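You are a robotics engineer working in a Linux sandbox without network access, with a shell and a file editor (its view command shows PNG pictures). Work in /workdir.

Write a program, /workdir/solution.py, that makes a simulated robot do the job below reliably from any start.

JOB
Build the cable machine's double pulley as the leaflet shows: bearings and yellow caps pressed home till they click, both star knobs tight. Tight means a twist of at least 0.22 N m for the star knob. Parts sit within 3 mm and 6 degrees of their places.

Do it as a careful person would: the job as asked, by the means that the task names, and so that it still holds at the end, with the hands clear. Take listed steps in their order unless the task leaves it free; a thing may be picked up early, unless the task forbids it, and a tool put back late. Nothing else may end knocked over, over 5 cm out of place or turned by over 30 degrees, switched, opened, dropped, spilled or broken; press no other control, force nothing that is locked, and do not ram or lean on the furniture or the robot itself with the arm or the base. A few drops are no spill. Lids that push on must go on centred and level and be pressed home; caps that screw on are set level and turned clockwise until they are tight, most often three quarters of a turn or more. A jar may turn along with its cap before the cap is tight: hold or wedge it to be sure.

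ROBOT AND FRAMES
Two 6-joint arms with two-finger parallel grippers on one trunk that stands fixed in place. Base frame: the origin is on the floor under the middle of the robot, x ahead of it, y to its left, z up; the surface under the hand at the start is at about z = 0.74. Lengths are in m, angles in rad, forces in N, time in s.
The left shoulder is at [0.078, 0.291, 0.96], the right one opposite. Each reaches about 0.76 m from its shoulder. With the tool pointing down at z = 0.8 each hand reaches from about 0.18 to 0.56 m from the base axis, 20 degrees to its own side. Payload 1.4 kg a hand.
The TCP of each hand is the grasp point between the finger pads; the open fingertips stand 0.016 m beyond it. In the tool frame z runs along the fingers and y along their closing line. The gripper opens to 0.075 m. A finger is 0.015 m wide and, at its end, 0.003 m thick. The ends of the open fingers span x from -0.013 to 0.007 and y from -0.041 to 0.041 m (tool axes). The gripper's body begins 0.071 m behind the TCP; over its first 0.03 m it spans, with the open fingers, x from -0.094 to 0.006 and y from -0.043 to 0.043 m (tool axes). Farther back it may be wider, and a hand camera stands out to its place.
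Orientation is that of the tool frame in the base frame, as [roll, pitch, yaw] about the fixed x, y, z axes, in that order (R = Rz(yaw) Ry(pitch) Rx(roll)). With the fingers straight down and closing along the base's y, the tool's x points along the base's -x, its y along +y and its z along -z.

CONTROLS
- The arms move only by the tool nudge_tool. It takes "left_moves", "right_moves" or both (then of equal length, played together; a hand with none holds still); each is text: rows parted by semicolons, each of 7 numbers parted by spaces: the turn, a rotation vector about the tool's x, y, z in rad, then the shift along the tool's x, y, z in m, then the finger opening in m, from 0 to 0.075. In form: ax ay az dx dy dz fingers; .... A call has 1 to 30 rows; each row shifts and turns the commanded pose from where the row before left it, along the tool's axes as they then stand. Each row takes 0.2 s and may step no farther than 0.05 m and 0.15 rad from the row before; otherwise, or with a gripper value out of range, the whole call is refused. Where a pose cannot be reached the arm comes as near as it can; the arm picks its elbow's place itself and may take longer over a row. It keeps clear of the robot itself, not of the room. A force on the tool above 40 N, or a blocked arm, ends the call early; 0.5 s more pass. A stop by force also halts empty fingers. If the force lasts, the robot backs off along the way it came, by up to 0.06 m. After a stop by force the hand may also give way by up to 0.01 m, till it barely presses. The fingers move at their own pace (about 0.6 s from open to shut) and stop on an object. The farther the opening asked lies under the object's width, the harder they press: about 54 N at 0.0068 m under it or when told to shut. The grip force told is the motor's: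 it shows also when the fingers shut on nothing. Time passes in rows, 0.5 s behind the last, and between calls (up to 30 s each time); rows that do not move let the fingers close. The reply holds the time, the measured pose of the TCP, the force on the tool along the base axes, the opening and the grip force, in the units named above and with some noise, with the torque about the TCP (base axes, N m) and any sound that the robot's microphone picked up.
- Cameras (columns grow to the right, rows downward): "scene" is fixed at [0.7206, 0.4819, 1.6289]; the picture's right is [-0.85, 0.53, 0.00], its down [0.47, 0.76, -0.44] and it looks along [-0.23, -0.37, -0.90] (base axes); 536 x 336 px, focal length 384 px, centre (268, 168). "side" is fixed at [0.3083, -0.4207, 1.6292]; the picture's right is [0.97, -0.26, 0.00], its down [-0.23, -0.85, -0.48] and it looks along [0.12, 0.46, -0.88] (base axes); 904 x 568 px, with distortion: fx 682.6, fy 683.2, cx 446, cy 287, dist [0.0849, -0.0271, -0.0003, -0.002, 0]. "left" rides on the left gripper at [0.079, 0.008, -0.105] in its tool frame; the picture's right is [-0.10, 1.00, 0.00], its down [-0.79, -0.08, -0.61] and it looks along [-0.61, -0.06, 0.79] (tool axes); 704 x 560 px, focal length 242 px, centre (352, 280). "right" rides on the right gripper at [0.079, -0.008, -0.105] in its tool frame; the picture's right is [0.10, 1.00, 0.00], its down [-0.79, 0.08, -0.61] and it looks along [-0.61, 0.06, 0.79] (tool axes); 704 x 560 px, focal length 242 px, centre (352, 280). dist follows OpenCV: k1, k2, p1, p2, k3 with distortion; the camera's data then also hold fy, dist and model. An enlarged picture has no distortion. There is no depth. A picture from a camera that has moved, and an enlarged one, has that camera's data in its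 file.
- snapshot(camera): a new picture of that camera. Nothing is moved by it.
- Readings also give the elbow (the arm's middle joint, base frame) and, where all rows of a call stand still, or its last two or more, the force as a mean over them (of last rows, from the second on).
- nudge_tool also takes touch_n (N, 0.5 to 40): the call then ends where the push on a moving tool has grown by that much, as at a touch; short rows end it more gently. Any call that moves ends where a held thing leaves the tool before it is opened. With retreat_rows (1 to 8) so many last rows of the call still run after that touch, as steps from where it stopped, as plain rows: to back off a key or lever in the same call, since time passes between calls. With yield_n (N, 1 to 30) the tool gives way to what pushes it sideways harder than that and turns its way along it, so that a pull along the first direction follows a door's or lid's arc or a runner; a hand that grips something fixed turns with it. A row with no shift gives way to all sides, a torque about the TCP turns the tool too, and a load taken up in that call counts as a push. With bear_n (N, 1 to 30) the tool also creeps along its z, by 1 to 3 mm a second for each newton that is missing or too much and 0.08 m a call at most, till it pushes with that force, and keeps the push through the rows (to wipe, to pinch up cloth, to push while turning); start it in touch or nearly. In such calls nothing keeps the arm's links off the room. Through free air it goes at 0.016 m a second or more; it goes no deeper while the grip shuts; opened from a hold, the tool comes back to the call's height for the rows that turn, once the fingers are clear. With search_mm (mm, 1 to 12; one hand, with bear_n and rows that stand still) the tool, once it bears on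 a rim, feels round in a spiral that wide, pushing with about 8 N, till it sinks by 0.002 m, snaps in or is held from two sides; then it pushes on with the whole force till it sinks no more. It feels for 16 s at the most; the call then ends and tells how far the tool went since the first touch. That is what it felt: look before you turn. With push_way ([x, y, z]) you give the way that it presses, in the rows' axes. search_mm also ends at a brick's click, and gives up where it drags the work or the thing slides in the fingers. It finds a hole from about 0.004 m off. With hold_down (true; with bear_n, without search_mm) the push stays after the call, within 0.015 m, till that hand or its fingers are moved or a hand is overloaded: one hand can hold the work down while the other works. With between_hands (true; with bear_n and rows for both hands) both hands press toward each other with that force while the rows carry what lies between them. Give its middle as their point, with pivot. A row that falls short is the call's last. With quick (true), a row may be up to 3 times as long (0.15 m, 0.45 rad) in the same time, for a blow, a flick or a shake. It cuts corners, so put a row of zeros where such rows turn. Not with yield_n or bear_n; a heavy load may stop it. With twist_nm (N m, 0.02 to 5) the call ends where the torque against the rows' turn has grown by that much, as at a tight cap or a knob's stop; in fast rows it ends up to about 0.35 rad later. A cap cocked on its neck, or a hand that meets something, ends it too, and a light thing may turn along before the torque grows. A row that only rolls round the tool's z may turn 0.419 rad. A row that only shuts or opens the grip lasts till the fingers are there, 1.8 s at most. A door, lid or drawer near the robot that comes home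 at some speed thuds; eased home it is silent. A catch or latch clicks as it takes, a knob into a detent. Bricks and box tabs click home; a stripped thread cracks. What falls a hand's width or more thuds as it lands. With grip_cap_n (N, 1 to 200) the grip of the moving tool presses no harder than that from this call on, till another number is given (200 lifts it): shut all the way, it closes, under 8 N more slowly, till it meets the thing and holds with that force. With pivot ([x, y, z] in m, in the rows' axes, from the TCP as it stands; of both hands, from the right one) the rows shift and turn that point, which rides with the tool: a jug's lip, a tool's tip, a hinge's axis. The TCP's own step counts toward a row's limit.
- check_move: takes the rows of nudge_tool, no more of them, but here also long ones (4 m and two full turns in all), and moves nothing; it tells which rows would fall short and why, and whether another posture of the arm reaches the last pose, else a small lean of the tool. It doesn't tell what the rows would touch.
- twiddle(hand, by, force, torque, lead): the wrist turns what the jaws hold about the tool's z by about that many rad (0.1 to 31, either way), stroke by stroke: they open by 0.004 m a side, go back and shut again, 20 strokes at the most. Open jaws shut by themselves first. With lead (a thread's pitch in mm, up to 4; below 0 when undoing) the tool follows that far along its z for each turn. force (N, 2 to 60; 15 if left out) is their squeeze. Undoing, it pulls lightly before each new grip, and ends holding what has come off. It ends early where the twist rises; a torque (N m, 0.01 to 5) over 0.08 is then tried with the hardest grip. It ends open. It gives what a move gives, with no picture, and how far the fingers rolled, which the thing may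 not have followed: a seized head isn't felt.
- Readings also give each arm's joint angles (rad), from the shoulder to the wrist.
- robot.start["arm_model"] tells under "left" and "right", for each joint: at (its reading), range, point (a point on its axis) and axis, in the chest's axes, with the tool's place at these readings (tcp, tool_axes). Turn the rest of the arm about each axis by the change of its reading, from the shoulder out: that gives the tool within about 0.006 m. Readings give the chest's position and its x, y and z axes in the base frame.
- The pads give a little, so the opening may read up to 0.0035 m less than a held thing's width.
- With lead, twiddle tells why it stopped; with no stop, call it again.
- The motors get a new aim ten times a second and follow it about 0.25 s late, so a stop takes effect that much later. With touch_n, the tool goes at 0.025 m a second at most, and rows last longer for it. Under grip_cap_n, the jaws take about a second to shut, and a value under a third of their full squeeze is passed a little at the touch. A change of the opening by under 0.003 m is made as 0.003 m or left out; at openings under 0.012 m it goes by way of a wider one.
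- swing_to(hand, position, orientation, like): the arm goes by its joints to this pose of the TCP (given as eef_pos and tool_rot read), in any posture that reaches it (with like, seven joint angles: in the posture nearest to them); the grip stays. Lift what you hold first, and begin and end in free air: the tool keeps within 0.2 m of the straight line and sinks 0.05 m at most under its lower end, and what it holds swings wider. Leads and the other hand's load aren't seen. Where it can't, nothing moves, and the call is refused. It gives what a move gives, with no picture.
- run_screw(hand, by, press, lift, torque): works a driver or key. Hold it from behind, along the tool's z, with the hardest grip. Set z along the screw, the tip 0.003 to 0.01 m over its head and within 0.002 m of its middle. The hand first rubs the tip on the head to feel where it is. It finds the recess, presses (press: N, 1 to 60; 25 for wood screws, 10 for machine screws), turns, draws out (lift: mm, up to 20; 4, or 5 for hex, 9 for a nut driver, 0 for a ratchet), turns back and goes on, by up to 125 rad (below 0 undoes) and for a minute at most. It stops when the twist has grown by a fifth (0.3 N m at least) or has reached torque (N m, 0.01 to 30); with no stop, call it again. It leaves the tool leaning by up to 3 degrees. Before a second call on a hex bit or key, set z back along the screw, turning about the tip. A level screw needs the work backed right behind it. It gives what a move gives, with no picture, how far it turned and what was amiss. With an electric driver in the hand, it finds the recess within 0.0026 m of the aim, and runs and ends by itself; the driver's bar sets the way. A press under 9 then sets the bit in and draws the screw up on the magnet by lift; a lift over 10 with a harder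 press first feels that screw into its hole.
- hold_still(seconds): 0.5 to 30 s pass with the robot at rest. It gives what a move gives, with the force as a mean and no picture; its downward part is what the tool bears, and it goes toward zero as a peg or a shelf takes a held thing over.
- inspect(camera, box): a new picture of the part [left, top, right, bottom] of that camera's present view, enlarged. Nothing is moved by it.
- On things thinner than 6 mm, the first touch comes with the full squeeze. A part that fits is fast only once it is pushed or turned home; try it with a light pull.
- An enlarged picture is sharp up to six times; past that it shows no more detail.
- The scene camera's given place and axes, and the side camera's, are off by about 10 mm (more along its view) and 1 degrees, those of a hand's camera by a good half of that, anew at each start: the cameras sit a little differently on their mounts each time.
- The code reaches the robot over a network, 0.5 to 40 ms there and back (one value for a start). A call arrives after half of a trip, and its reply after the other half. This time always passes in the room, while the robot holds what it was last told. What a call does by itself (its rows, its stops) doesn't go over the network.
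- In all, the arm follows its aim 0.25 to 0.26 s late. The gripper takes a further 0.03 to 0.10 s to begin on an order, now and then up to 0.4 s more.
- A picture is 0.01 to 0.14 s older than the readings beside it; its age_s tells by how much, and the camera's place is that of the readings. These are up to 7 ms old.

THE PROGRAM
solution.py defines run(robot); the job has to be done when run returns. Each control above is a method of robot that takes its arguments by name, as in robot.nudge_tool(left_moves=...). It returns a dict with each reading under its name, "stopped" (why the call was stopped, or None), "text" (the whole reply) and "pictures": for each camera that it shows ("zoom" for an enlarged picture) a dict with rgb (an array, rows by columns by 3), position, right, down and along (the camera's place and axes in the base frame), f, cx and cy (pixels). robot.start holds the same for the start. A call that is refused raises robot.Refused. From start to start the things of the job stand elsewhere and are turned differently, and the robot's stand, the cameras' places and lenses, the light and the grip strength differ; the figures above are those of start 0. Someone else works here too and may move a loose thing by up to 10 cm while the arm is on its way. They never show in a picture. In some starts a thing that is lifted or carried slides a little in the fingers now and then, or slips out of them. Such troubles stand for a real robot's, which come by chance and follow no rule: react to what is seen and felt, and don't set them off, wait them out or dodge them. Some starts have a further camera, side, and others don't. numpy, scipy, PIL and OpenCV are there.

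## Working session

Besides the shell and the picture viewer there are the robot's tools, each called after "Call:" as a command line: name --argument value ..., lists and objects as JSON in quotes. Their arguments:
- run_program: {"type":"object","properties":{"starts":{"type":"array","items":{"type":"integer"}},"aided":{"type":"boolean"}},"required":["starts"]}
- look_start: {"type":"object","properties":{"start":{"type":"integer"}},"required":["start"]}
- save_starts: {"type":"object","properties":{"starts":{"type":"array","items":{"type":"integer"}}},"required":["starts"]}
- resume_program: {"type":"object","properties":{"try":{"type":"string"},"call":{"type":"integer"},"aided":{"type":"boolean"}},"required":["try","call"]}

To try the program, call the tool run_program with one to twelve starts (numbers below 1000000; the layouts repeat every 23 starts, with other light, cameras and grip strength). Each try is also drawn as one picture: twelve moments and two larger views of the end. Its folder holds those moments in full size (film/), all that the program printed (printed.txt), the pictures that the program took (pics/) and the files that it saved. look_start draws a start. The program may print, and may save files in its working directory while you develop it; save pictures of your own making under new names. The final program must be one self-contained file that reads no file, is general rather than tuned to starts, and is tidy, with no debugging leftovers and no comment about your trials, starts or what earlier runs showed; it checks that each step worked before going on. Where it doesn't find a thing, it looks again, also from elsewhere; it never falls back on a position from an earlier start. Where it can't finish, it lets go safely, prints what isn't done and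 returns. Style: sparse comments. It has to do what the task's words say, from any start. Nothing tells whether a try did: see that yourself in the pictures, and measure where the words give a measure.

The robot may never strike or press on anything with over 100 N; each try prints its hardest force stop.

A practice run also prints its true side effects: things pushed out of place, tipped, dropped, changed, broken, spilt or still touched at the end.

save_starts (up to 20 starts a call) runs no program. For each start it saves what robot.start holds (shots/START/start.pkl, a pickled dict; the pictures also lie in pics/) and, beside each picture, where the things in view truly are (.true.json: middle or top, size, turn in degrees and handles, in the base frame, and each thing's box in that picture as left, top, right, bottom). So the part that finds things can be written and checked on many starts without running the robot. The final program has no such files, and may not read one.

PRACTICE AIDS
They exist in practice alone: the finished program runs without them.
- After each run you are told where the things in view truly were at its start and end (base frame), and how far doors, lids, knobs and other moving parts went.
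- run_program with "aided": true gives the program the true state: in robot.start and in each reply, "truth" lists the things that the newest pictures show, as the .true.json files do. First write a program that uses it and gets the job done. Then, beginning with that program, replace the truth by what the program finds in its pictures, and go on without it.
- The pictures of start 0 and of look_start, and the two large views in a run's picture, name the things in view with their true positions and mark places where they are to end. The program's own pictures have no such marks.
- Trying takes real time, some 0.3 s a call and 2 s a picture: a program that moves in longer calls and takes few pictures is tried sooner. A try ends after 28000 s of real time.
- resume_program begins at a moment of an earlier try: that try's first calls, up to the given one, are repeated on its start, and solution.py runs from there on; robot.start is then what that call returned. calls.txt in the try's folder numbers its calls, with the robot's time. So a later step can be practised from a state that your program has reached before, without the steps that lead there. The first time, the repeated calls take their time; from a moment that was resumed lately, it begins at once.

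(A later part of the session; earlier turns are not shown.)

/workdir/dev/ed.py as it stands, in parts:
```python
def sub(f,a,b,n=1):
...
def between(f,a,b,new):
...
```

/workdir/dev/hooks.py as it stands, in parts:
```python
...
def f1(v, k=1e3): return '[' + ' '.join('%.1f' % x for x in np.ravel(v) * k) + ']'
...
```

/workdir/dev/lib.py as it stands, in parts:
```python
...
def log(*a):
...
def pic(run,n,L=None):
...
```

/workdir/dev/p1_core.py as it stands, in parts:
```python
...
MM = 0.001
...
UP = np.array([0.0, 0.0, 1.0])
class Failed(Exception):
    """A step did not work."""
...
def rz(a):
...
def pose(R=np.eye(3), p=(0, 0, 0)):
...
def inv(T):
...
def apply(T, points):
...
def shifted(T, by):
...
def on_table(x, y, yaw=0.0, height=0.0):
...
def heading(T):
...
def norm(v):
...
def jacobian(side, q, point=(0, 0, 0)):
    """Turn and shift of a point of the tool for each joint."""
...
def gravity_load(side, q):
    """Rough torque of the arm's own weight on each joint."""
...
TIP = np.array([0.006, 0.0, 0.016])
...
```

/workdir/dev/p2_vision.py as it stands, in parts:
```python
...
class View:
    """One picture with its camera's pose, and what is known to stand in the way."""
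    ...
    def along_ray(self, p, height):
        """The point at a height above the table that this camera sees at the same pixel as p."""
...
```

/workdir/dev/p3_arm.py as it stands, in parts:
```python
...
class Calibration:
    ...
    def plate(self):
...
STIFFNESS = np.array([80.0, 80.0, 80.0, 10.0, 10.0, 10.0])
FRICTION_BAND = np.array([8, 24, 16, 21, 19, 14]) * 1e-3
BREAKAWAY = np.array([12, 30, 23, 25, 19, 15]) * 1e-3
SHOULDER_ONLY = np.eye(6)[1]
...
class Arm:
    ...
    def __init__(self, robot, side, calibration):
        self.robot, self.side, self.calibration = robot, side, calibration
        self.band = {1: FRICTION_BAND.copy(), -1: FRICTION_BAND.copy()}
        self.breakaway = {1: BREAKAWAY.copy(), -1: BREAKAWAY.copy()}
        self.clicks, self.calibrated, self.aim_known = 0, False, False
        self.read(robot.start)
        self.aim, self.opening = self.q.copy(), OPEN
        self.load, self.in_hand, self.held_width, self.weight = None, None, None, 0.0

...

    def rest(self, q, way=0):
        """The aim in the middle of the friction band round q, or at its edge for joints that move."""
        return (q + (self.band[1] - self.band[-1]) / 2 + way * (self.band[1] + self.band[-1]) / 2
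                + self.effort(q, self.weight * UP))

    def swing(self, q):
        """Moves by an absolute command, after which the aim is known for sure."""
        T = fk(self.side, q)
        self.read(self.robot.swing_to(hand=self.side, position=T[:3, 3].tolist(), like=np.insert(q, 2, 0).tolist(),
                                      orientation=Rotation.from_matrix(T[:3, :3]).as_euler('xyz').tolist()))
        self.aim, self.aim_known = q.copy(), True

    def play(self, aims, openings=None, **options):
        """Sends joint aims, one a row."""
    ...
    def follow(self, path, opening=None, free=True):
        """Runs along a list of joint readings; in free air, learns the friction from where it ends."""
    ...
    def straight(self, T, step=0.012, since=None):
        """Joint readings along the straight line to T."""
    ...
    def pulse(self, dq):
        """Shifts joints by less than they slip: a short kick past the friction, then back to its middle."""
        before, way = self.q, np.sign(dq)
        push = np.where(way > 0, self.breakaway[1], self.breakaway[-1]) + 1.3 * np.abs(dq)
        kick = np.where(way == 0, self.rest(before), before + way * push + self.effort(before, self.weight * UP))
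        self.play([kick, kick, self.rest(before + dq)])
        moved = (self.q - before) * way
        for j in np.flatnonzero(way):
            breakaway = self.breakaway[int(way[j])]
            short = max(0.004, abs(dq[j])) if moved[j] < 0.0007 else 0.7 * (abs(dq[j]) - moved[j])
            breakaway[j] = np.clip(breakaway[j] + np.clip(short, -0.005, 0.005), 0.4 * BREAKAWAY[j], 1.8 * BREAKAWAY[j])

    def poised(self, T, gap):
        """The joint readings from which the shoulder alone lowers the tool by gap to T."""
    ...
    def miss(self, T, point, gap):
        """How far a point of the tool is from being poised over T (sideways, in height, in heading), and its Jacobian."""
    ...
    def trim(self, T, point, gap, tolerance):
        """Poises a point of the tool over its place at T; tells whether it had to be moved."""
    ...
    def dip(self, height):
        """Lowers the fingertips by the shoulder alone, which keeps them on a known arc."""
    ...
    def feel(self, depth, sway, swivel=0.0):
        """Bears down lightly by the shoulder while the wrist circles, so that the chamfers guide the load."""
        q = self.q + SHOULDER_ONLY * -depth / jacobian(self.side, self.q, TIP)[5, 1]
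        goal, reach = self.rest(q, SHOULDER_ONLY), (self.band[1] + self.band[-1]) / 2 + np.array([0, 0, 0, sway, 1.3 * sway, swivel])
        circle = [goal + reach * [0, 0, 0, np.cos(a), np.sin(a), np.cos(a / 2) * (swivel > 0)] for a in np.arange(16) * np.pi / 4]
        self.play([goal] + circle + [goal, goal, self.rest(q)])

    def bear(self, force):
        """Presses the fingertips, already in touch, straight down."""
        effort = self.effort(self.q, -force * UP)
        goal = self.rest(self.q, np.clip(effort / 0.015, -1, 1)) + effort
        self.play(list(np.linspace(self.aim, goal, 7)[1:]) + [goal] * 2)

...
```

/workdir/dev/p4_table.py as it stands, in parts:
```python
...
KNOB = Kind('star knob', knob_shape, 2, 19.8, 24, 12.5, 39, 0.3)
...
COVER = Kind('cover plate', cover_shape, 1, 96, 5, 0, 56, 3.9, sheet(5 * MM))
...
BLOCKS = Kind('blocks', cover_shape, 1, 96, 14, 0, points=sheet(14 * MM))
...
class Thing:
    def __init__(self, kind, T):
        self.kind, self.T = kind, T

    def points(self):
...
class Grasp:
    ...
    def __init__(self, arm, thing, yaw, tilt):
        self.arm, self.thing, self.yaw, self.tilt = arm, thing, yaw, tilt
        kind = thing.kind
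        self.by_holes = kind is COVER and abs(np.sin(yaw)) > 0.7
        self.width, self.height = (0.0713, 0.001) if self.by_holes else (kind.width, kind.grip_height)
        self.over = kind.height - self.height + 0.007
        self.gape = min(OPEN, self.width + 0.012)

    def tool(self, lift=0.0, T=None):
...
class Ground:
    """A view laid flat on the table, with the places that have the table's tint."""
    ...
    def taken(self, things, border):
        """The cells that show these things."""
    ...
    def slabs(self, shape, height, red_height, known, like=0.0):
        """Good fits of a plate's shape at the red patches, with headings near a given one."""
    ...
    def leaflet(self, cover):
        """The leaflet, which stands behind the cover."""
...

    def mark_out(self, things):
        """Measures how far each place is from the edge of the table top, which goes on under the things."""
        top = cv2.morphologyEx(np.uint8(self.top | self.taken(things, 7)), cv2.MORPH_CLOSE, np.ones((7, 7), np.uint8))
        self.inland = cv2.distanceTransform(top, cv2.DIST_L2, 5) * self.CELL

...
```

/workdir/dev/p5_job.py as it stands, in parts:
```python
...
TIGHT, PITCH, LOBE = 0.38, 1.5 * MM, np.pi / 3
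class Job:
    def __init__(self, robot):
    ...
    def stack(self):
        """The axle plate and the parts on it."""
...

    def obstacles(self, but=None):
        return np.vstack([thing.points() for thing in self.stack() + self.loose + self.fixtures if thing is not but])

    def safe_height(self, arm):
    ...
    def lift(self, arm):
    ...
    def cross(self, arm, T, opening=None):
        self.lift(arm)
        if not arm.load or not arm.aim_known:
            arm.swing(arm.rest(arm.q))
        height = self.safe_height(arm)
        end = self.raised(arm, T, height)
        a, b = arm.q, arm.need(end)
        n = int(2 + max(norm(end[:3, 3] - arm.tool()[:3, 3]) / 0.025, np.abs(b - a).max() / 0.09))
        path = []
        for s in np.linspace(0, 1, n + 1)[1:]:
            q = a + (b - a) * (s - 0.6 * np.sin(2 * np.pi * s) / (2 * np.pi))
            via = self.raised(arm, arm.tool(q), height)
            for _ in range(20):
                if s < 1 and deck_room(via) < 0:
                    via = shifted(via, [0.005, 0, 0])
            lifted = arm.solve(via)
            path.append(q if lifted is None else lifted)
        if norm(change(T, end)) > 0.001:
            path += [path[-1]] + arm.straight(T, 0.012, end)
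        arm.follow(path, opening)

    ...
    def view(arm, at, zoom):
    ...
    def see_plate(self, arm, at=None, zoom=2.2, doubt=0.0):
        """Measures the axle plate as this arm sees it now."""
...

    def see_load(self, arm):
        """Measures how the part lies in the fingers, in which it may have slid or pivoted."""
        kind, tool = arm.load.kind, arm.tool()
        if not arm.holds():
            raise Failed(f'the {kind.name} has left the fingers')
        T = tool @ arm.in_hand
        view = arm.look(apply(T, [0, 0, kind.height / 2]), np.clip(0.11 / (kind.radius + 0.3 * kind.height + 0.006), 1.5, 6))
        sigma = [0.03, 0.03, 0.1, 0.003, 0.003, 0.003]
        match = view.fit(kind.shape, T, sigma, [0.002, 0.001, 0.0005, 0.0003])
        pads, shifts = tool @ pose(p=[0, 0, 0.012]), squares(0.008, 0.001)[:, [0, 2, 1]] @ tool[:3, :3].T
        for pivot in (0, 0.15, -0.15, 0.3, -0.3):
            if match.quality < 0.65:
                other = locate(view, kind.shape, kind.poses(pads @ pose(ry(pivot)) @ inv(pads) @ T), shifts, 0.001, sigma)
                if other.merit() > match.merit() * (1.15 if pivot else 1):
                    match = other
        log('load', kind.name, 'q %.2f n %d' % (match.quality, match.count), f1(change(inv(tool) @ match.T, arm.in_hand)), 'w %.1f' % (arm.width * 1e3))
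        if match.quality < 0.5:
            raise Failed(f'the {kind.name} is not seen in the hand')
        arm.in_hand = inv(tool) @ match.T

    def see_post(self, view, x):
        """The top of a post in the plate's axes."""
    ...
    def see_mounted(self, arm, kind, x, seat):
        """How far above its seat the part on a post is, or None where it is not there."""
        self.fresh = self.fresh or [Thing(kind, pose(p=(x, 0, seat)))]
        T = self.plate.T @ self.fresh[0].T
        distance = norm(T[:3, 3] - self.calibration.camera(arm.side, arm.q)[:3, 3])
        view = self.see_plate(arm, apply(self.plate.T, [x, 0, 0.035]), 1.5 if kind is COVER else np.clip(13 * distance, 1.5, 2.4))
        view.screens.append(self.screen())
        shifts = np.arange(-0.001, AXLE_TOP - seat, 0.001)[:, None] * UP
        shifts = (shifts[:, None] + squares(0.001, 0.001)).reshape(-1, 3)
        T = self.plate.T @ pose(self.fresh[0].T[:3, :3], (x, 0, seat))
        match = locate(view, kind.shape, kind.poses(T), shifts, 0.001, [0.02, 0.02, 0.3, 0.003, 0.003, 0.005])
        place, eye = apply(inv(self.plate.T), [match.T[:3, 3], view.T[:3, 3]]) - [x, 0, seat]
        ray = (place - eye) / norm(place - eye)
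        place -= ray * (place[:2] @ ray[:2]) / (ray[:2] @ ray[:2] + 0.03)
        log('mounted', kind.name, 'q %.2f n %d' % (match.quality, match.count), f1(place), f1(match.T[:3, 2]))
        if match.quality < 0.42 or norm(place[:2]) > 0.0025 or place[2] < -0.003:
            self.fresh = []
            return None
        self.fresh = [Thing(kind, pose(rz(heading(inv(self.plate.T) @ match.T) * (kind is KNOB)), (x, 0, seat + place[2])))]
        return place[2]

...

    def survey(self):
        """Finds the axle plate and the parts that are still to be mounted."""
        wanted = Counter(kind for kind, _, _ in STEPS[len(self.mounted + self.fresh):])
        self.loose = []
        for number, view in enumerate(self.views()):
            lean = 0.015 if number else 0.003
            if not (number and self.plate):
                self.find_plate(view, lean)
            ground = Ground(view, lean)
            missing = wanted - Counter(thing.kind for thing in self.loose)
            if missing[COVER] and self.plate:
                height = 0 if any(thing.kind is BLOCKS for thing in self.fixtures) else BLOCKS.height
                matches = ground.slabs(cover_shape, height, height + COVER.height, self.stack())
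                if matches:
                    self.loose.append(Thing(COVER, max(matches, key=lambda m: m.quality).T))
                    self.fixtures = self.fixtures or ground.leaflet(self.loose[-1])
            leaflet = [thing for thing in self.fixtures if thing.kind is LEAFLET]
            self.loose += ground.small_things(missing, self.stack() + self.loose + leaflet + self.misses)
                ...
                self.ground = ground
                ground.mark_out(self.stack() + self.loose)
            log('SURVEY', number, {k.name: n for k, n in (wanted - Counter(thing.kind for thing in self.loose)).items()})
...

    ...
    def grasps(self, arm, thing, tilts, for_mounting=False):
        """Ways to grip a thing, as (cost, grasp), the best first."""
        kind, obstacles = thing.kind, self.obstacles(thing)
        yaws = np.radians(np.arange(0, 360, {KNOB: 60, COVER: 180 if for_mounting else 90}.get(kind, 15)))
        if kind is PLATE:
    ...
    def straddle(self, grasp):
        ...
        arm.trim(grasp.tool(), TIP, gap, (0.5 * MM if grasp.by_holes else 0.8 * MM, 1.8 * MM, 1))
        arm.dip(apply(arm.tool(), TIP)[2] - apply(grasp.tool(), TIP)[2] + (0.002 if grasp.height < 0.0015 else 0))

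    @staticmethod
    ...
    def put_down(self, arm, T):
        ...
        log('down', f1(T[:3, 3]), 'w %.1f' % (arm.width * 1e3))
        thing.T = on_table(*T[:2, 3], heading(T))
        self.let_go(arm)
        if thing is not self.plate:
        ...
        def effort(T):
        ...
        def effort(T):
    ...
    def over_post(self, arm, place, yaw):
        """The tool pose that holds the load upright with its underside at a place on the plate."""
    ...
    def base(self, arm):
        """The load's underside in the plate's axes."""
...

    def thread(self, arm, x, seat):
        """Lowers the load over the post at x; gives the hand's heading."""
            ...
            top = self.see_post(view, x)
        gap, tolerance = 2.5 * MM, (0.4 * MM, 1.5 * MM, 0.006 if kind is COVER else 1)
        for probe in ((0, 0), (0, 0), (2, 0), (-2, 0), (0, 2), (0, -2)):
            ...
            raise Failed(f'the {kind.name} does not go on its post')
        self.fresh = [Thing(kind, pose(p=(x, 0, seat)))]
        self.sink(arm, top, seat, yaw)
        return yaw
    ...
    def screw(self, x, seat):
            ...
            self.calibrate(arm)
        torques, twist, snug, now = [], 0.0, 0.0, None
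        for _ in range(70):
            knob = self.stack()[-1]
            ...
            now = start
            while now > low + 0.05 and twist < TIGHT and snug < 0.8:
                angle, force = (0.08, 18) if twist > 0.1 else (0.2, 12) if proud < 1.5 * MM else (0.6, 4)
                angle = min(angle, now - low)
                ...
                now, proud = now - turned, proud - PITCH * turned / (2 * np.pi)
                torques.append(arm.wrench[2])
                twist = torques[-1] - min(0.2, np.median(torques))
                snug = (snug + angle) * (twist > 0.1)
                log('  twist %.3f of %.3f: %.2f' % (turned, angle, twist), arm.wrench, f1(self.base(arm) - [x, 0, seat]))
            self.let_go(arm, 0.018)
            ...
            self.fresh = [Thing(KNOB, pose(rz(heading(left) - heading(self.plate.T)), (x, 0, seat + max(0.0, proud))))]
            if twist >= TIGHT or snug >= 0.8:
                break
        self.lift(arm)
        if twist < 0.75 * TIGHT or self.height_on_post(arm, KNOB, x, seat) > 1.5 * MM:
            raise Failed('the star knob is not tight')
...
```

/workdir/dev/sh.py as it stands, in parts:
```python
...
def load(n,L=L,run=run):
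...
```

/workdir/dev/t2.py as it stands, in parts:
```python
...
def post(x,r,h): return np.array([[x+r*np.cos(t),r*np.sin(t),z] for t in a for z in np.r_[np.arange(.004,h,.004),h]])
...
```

```bash
cd /workdir/dev; cat > t6.py <<'E'
from lib import *
rows=[]
for s in sys.argv[1:]:
    v,_=pic('019_start'+s,0);g=Ground(v)
    st=pickle.load(open('/workdir/shots/%s/start.pkl'%s,'rb'))
    g2=Ground(View(st['pictures']['scene'],v.T))
    m=cv2.merge([np.uint8(g2.top[::-1,::-1]*255),np.uint8(g.top[::-1,::-1]*255),np.uint8(g.top[::-1,::-1]*255)])
    rows.append(np.hstack([cv2.resize(v.rgb[:,:,::-1],(440,275)),cv2.resize(g2.view.rgb[:,:,::-1],(440,275)),cv2.resize(m,(500,275))]))
cv2.imwrite('/workdir/pics/m.png',np.vstack(rows))
E
python3 t6.py 11 5 2 10; grep -v "cand\|slab" /workdir/runs/019_start11/out.txt | sed -n 1,24p | cut -c1-150
```

```text
13/1 SURVEY 0 {'spacer': 3, 'sheave': 1, 'bearing': 2, 'sleeve': 3, 'cover plate': 1, 'star knob': 2, 'cap': 3}
25/4 plate right q 0.66 n 297 [-10.9 37.8 -32.6 -1.4 -8.4 -9.1]
28/5 plate right q 0.75 n 329 [5.9 4.0 5.5 -1.3 -0.1 -4.7]
31/6 plate right q 0.70 n 265 [8.8 1.5 7.7 -0.6 2.1 -1.1]
34/7 plate right q 0.70 n 307 [-1.5 0.4 -6.6 0.4 -0.7 1.1]
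34/7    leaflet [-6.8 2.6 -1462.6 146.9 -8.8 -14.0] q 1.00 n 51
34/7 SURVEY 1 {'spacer': 1, 'sleeve': 2, 'star knob': 2, 'cap': 2}
40/8 SURVEY 2 {'sleeve': 1}
46/10 plate left q 0.81 n 360 [-34.1 25.3 24.5 -9.4 -5.5 -0.2]
49/11 plate left q 0.87 n 335 [-9.2 -0.7 -1.3 0.1 0.7 -4.7]
52/12 plate left q 0.78 n 240 [3.6 0.8 2.4 -0.3 -0.0 0.0]
55/13 plate left q 0.80 n 352 [-2.0 0.9 -1.7 -1.6 -1.8 0.6]
61/14 SURVEY 3 {'sleeve': 1}
69/15 SURVEY 4 {}
69/15 stations 122 [np.float64(7.43), np.float64(7.64), np.float64(12.71), np.float64(12.87), np.float64(12.87)] now inf
69/15 PICK axle plate right yaw 94 tilt 20 [494.8 -26.9 740.3]
72/16 plate right q 0.79 n 259 [0.0 -0.6 5.5 1.4 2.2 -0.7]
74/17 plate right q 0.77 n 237 [0.4 0.2 2.2 -0.6 1.3 0.3]
78/17 at [3.6 1.2 38.3]
80/17 grip w 7.3 f 24
80/17 PUT axle plate [240.0 -50.0 740.0] -1.5707963267948968
85/17 down [235.9 -53.9 740.2] w 7.3
89/18 plate right q 0.78 n 219 [9.5 2.5 -6.3 0.1 0.7 -0.0]
89/18 CHECKPOINT 0 sim 141 real 188 cpu 23
```

View /workdir/pics/m.png

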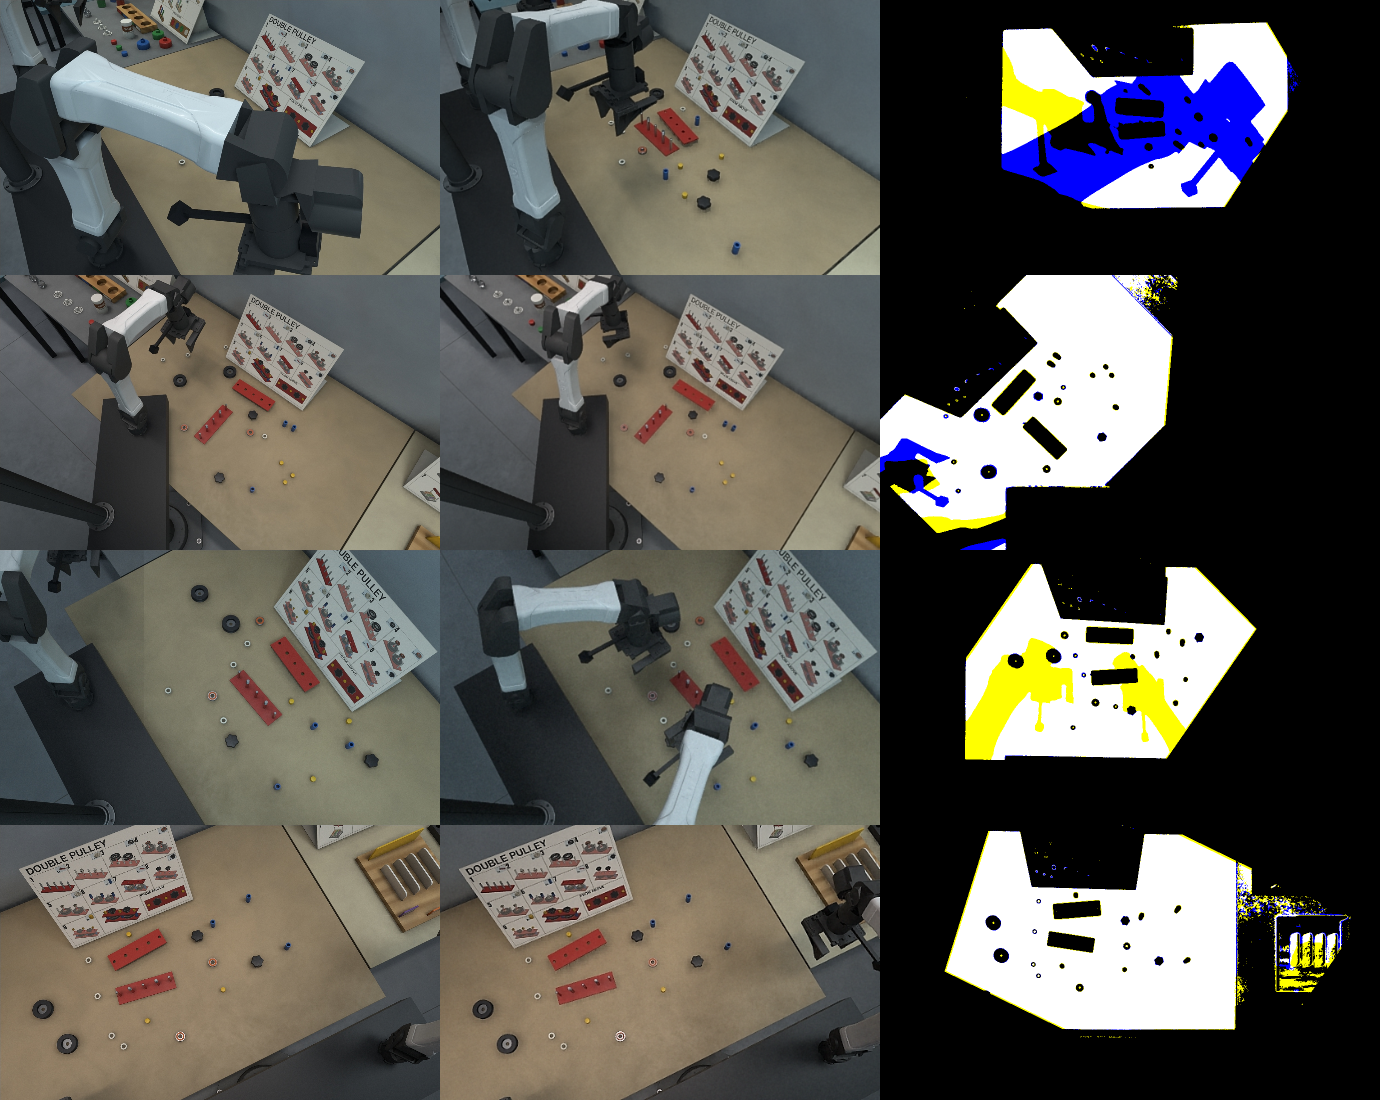

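```bash
cd /workdir/dev; cat > st5.py <<'E'
from lib import *
for s in range(12):
    L=pickle.load(open(f'/workdir/runs/{sys.argv[1]}_start{s}/log.pkl','rb'));seq={}
    for p in L['PICS']:
        for f in p['fits'][-1:] if 0 else p['fits']:
            if f['shape']=='assembly' and f['quality']>.55 and 'panorama' not in p: seq[len(f['parts'][0])]=f['T']
    print(s,' '.join('%d:(%.0f,%.0f,%.0f°)'%(n,*T[:2,3]*1e3,np.degrees(heading(T))) for n,T in seq.items() if n in(0,6,11,12,13,16)))
E
python3 st5.py 019; sed -n '/SCREW/,/FAILED/p' /workdir/runs/019_start11/out.txt | grep "plate\|FAILED" | cut -c1-100 | head -30
```

```text
0 0:(361,-3,75°) 6:(360,-3,75°) 11:(356,-1,75°) 12:(359,1,76°) 13:(354,2,77°) 16:(356,2,77°)
1 0:(315,95,74°) 6:(314,96,75°) 11:(313,96,75°) 12:(324,80,64°) 13:(321,76,64°) 16:(322,80,65°)
2 0:(289,55,-105°) 6:(289,54,-106°) 11:(288,55,-106°) 12:(285,49,-106°) 13:(287,49,-107°) 16:(287,49,-107°)
3 0:(311,-2,75°) 6:(309,-2,75°) 11:(309,-2,75°) 12:(309,-5,74°) 13:(317,-10,68°) 16:(319,-11,68°)
4 0:(289,1,-75°) 6:(289,-2,-75°) 11:(288,-2,-76°) 12:(284,-3,-76°) 13:(284,3,-76°) 16:(283,-5,-78°)
5 0:(434,349,74°) 6:(431,347,74°) 11:(428,348,74°) 12:(429,348,74°) 13:(426,348,74°)
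6 0:(361,51,-75°) 6:(359,50,-75°) 11:(361,52,-75°)
7 0:(314,-1,89°) 6:(314,0,89°) 11:(313,0,89°) 12:(315,-2,88°) 13:(317,-1,87°) 16:(317,-0,86°)
8 0:(314,-3,75°) 6:(313,-2,75°) 11:(313,-1,75°) 12:(308,-2,72°) 13:(311,-3,71°) 16:(313,-2,71°)
9 0:(312,-4,-105°) 6:(310,-3,-104°) 11:(311,-2,-104°)
10 0:(316,0,75°) 6:(316,-1,74°) 11:(315,1,74°) 12:(313,-3,74°) 13:(309,-3,71°) 16:(311,-0,71°)
11 0:(236,-54,-90°) 6:(237,-55,-91°) 11:(239,-54,-90°) 12:(229,-75,-88°)
691/130 plate right q 0.70 n 113 [-0.4 -0.5 1.9 -0.3 0.1 0.8]
706/131 plate right q 0.67 n 102 [2.6 -0.7 -2.4 1.0 -0.6 -0.8]
720/132 plate right q 0.71 n 110 [0.4 -0.0 -0.9 0.8 -0.1 -0.3]
732/133 plate right q 0.69 n 103 [-0.3 0.0 -3.4 0.2 -0.0 0.2]
743/134 plate right q 0.70 n 106 [-0.4 -0.2 0.1 -0.6 0.0 -0.2]
755/135 plate right q 0.70 n 107 [0.2 0.3 -2.3 -0.1 -0.4 0.1]
774/136 plate right q 0.70 n 112 [-1.1 -0.6 1.5 0.5 0.0 -0.2]
786/137 plate right q 0.71 n 110 [1.5 0.3 1.7 -0.6 0.2 0.2]
798/138 plate right q 0.69 n 105 [-0.5 0.1 7.7 -0.8 0.1 -0.1]
814/139 plate right q 0.71 n 114 [-0.7 -0.5 0.3 1.4 0.6 -0.1]
828/140 plate right q 0.69 n 113 [1.3 0.4 6.9 -0.5 0.4 0.3]
841/141 plate right q 0.69 n 114 [-0.8 -0.5 0.4 0.7 -0.3 -0.6]
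865/142 plate right q 0.67 n 112 [-0.7 -0.0 -2.0 1.4 -0.3 0.1]
880/143 plate right q 0.71 n 118 [-0.8 -0.3 4.9 0.3 -0.2 0.1]
904/144 plate right q 0.68 n 115 [0.9 0.2 3.4 0.4 0.0 -0.0]
928/144 FAILED the right arm does not reach ['mount', 'screw', 'twist', '_logged', 'play']
```

```bash
cd /workdir/dev; mkdir -p ../dev_old2; cp p[1-5]_*.py hooks.py e6.py ../dev_old2/; cat > /tmp/e.py <<'E'
import sys; sys.path.insert(0,'/workdir/dev')
from ed import *
f='p3_arm.py'
sub(f,"FRICTION_BAND = np.array([8, 24, 16, 21, 19, 14]) * 1e-3","FRICTION_BAND = np.array([9, 27, 17, 22, 19, 14]) * 1e-3")
sub(f,"BREAKAWAY = np.array([12, 30, 23, 25, 19, 15]) * 1e-3","BREAKAWAY = np.array([12, 32, 23, 25, 19, 15]) * 1e-3")
between(f,"    def rest(self, q, way=0):","    def swing(self",'''    def drag(self, q):
        """Each joint's friction at q against that at mid reach: the shoulder's grows with its load."""
        return 1 + SHOULDER_ONLY * 0.08 * (abs(gravity_load(self.side, q)[1]) + 0.4 * self.weight - 7.5)

    def rest(self, q, way=0):
        """The aim in the middle of the friction band round q, or at its edge for joints that move."""
        lead = (self.band[1] - self.band[-1]) / 2 + way * (self.band[1] + self.band[-1]) / 2
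        return q + lead * self.drag(q) + self.effort(q, self.weight * UP)

''')
sub(f,"push = np.where(way > 0, self.breakaway[1], self.breakaway[-1]) + 1.3","push = np.where(way > 0, self.breakaway[1], self.breakaway[-1]) * self.drag(before) + 1.3")
between(f,"        q = self.q + SHOULDER_ONLY * -depth / jacobian","    def bear(self",'''        effort = self.effort(self.q, -UP * STIFFNESS[1] * depth / jacobian(self.side, self.q, TIP)[5, 1] ** 2)
        goal = self.rest(self.q, SHOULDER_ONLY) + effort
        reach = (self.band[1] + self.band[-1]) / 2 + np.array([0, 0, 0, sway, 1.3 * sway, swivel])
        circle = [goal + reach * [0, 0, 0, np.cos(a), np.sin(a), np.cos(a / 2) * (swivel > 0)] for a in np.arange(16) * np.pi / 4]
        self.play([goal] + circle + [goal, goal, self.rest(self.q) + SHOULDER_ONLY * effort])

''')
sub(f,"        self.clicks, self.calibrated, self.aim_known = 0, False, False\n","        self.clicks, self.calibrated, self.aim_known, self.torques = 0, False, False, []\n")

f='p4_table.py'
sub(f,'''        self.width, self.height = (0.0713, 0.001) if self.by_holes else (kind.width, kind.grip_height)
''','''        self.width, self.height = (0.0713, 0.001) if self.by_holes else (kind.width, kind.grip_height - 0.005 * thing.propped)
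''')
sub(f,'''    def __init__(self, kind, T):
        self.kind, self.T = kind, T
''','''    def __init__(self, kind, T, propped=False):
        self.kind, self.T, self.propped = kind, T, propped
''')
between(f,"    def mark_out(self","        self.inland = cv2",'''    def mark_out(self, things, other):
        """Measures how far each place is from the edge of the table top, as this and another view show it."""
        top = cv2.morphologyEx(np.uint8(self.top | other.top | self.taken(things, 7)), cv2.MORPH_CLOSE, np.ones((7, 7), np.uint8))
''')

f='p5_job.py'
sub(f,'''    def obstacles(self, but=None):
        return np.vstack([thing.points() for thing in self.stack() + self.loose + self.fixtures if thing is not but])
''','''    def obstacles(self, but=None, without=None):
        return np.vstack([thing.points() for thing in self.stack() + self.loose + self.fixtures
                          if thing is not but and thing.kind is not without])
''')
sub(f,"kind, obstacles = thing.kind, self.obstacles(thing)\n        yaws","kind, obstacles = thing.kind, self.obstacles(thing, BLOCKS if thing.kind is COVER else None)\n        yaws")
sub(f,'''    def see_load(self, arm):
''','''    def see_load(self, arm, doubt=0.0):
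''')
sub(f,'''        arm.in_hand = inv(tool) @ match.T

''','''        # A picture tells little about depth, so the part is taken to move along the line of sight only as it moves across it.
        before, after = (apply(at, [0, 0, kind.height / 2]) for at in (T, match.T))
        sight = (before - view.T[:3, 3]) / norm(before - view.T[:3, 3])
        along = (after - before) @ sight
        allowed = doubt + 2 * max(0.0, norm(after - before - along * sight) - 0.45 * MM)
        arm.in_hand = inv(tool) @ shifted(match.T, sight * (np.clip(along, -allowed, allowed) - along))

''')
between(f,"                height = 0 if any(thing.kind is BLOCKS","            leaflet = [thing",'''                self.find_cover(ground)
''')
sub(f,"ground.mark_out(self.stack() + self.loose)","ground.mark_out(self.stack() + self.loose, Ground(View(self.robot.start['pictures']['scene'], view.T)))")
sub(f,'''    def survey(self):''','''    def find_cover(self, ground):
        """Finds the cover, which lies on its blocks or, away from them, on the table."""
        matches = ground.slabs(cover_shape, BLOCKS.height, BLOCKS.height + COVER.height, self.stack())
        if matches:
            T = max(matches, key=lambda match: match.quality).T
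            propped = all(norm((thing.T - T)[:2, 3]) < 0.045 for thing in self.fixtures if thing.kind is BLOCKS)
            self.loose.append(Thing(COVER, T if propped else pose(T[:3, :3], ground.view.along_ray(T[:3, 3], 0)), propped))
            self.fixtures = self.fixtures or ground.leaflet(self.loose[-1])

    def survey(self):''')
sub(f,'''        arm.dip(apply(arm.tool(), TIP)[2] - apply(grasp.tool(), TIP)[2] + (0.002 if grasp.height < 0.0015 else 0))
''','''
        def short():
            return apply(arm.tool(), TIP)[2] - apply(grasp.tool(), TIP)[2]

        for extra in (0.002, 0.005):
            if short() > 1.2 * MM:
                arm.dip(short() + extra * (grasp.height < 1.5 * MM))
                log('short', f1(short()))
        if grasp.by_holes and short() > 1.2 * MM:
            arm.feel(0.008, 0.008)
''')
sub(f,"        thing.T = on_table(*T[:2, 3], heading(T))\n        self.let_go","        thing.T, thing.propped = on_table(*T[:2, 3], heading(T)), False\n        self.let_go")
sub(f,'''        self.lift(arm)
        self.see_load(arm)
        cost, yaw''','''        self.lift(arm)
        self.see_load(arm, 0.7 * MM)
        cost, yaw''')
between(f,"        gap, tolerance = 2.5 * MM","        self.fresh = [Thing(kind, pose(p=(x, 0, seat)))]\n        self.sink",'''        way = 0
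        for probe in ((0, 0), (1.5, 0), (0, 0), (-1.5, 0), (0, 1.8), (0, -1.8), (3, 0)):
            self.align(arm, top, rz(yaw) @ [way * probe[0], probe[1], -0.4] * MM, yaw, aside)
            if self.enter(arm, top):
                break
            # A part that seems to be stopped above the post is farther from the camera than it looks.
            high = self.base(arm)[2] - top[2]
            way = way or (-1 if high > 0 else 1)
            log('blocked', f1(self.base(arm) - top))
            arm.follow(arm.straight(shifted(arm.tool(), (0.008 + max(0.0, -high)) * UP), 0.004), free=False)
            self.see_load(arm)
        else:
            raise Failed(f'the {kind.name} does not go on its post')
''')
sub(f,'''    def thread(self, arm, x, seat):''','''    def align(self, arm, top, offset, yaw, aside):
        """Poises the load just over the top of a post. The cover hides the posts, so it comes in from the side."""
        is_cover, gap, point = arm.load.kind is COVER, 2.5 * MM, arm.in_hand[:3, 3]
        if is_cover:
            arm.follow(arm.straight(self.over_post(arm, top + aside + 0.012 * UP, yaw), 0.01))
            arm.follow(arm.straight(self.over_post(arm, top + 0.8 * aside + 0.008 * UP, yaw), 0.005))
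            self.see_plate(arm, None, 1.4)
            arm.follow(arm.straight(self.over_post(arm, top + 0.007 * UP, yaw), 0.01))
        arm.follow(arm.straight(arm.tool(arm.poised(self.over_post(arm, top + offset, yaw), gap + 0.001)), 0.008))
        for _ in range(3):
            if not is_cover:
                self.see_plate(arm, apply(self.plate.T, top - 0.015 * UP))
            before = apply(arm.tool(), point)
            arm.trim(self.over_post(arm, top + offset, yaw), point, gap, (0.4 * MM, 1.5 * MM, 0.006 if is_cover else 1))
            if is_cover or norm(apply(arm.tool(), point) - before) < 0.002:
                break
        log('aligned', f1(offset), f1(arm.miss(self.over_post(arm, top + offset, yaw), point, gap)[0]), f1(self.base(arm) - top))

    def enter(self, arm, top):
        """Lowers the poised load and feels for the post; tells whether it has gone on."""
        arm.dip(self.base(arm)[2] - top[2] + 0.0045)
        log('dipped', f1(self.base(arm) - top))
        for sway in (0.006, 0.016, 0.028):
            if self.base(arm)[2] > top[2] - 0.0035 and norm((self.base(arm) - top)[:2]) < 0.004:
                arm.feel(0.005, sway, 0.03 * (arm.load.kind is COVER))
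                log('felt', f1(self.base(arm) - top), arm.wrench[3:])
        return self.base(arm)[2] < top[2] - 0.0035 and norm((self.base(arm) - top)[:2]) < 0.0055

    def thread(self, arm, x, seat):''')
sub(f,"if match.quality < 0.42 or norm(place[:2])","if match.quality < (0.33 if kind is KNOB else 0.42) or norm(place[:2])")
sub(f,"        torques, twist, snug, now = [], 0.0, 0.0, None\n","        twist, snug, firm, now = 0.0, 0.0, 0.0, None\n\n        def tight():\n            return twist >= TIGHT or firm > 0.25\n\n")
sub(f,"while now > low + 0.05 and twist < TIGHT and snug < 0.8:","while now > low + 0.05 and not tight() and snug < 1.3:")
sub(f,"angle, force = (0.08, 18) if twist > 0.1","angle, force = (0.11, 20) if twist > 0.1")
sub(f,'''                torques.append(arm.wrench[2])
                twist = torques[-1] - min(0.2, np.median(torques))
                snug = (snug + angle) * (twist > 0.1)
''','''                arm.torques.append(arm.wrench[2])
                twist = arm.wrench[2] - min(0.16, np.median(arm.torques))
                snug, firm = (snug + turned) * (twist > 0.1), firm + turned * (twist > 0.8 * TIGHT)
''')
sub(f,"            if twist >= TIGHT or snug >= 0.8:\n","            if tight() or snug >= 1.3:\n")
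sub(f,"if twist < 0.75 * TIGHT or self.height_on_post","if not tight() or self.height_on_post")
E
python3 /tmp/e.py && ./mk.sh hooks.py e6.py && cat t3.py | head -20 && python3 t4.py 019_start1 2>&1 | tail -8 | cut -c1-250
```

```text
1969 ../solution.py
from lib import *
def load(run):
    L=pickle.load(open(f'/workdir/runs/{run}/log.pkl','rb'))
    if run.startswith('012'):
        v0,_=pic(run,0,L);rgb=cv2.resize(v0.rgb,None,fx=3,fy=3,interpolation=cv2.INTER_CUBIC);c=(v0.centre+.5)*3
        for n in range(1,7):
            v,_=pic(run,n,L);k=3*v0.f/v.f;cv2.warpAffine(np.ascontiguousarray(v.rgb),np.c_[k*np.eye(2),c-.5-k*v.centre],rgb.shape[1::-1],rgb,borderMode=cv2.BORDER_TRANSPARENT)
        return View(dict(rgb=rgb,f=3*v0.f,cx=c[0],cy=c[1]),v0.T)
    return pic(run,0,L)[0]
runs=[os.path.basename(r) for a in sys.argv[2:] for r in sorted(glob.glob(f'/workdir/runs/{a}*'))];VERB[0]=int(sys.argv[1]);ims=[]
for run in runs:
    v=load(run);t=time.time();g=Ground(v)
    truth=pickle.load(open(f'/workdir/runs/{run}/truth.pkl','rb'))
    K=g.plates({PLATE:0,COVER:.014},[]);Lf=sum((g.leaflet(k) for k in K if k.kind is COVER),[])
    F=g.small_things({k:k.count for k in KINDS.values()},K+Lf)
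    off=[min((T[:2,3]-f.T[:2,3] for n,T in truth if n==f.kind.name),key=norm) for f in K if f.kind is PLATE];off=off[0] if off else 0
    print(run,'t %.1f'%(time.time()-t),'leaflet',len(Lf),'|'.join(k.name.split()[0][:4]+' '+' '.join('%.0f'%(1e3*min(norm(T[:2,3]-f.T[:2,3]-off) for n,T in truth if n==k.name)) for f in F+K if f.kind is k)+' MISSING'*(sum(f.kind is k for f in F+K)<k.count) for k in KINDS.values()))
    im=v.rgb[:,:,::-1].copy()
    for f in F+K+Lf: draw(v,f.kind.shape,f.T,im=im)
    cv2.imwrite(f'/tmp/{run}.png',im)
   cand spacer [344.8 701.7] r 0.19 q 0.47 n 46
   cand spacer [711.0 -624.5] r 0.15 q 0.53 n 52
SURVEY 0 {}
14.39664363861084 [('cover plate', '[664.2 107.5]'), ('sheave', '[512.3 574.5]'), ('sheave', '[509.3 430.9]'), ('sleeve', '[547.1 28.8]'), ('sleeve', '[363.2 -11.9]'), ('sleeve', '[633.7 -87.1]'), ('cap', '[296.2 -39.3]'), ('cap', '[567.9 -144.6]'), 
right [  6.    -60.376 129.624] 14.616289615631104
right [  6.     -68.2351 121.7649] 14.84749960899353
2212 15.656314849853516
(801, 12) 26
```

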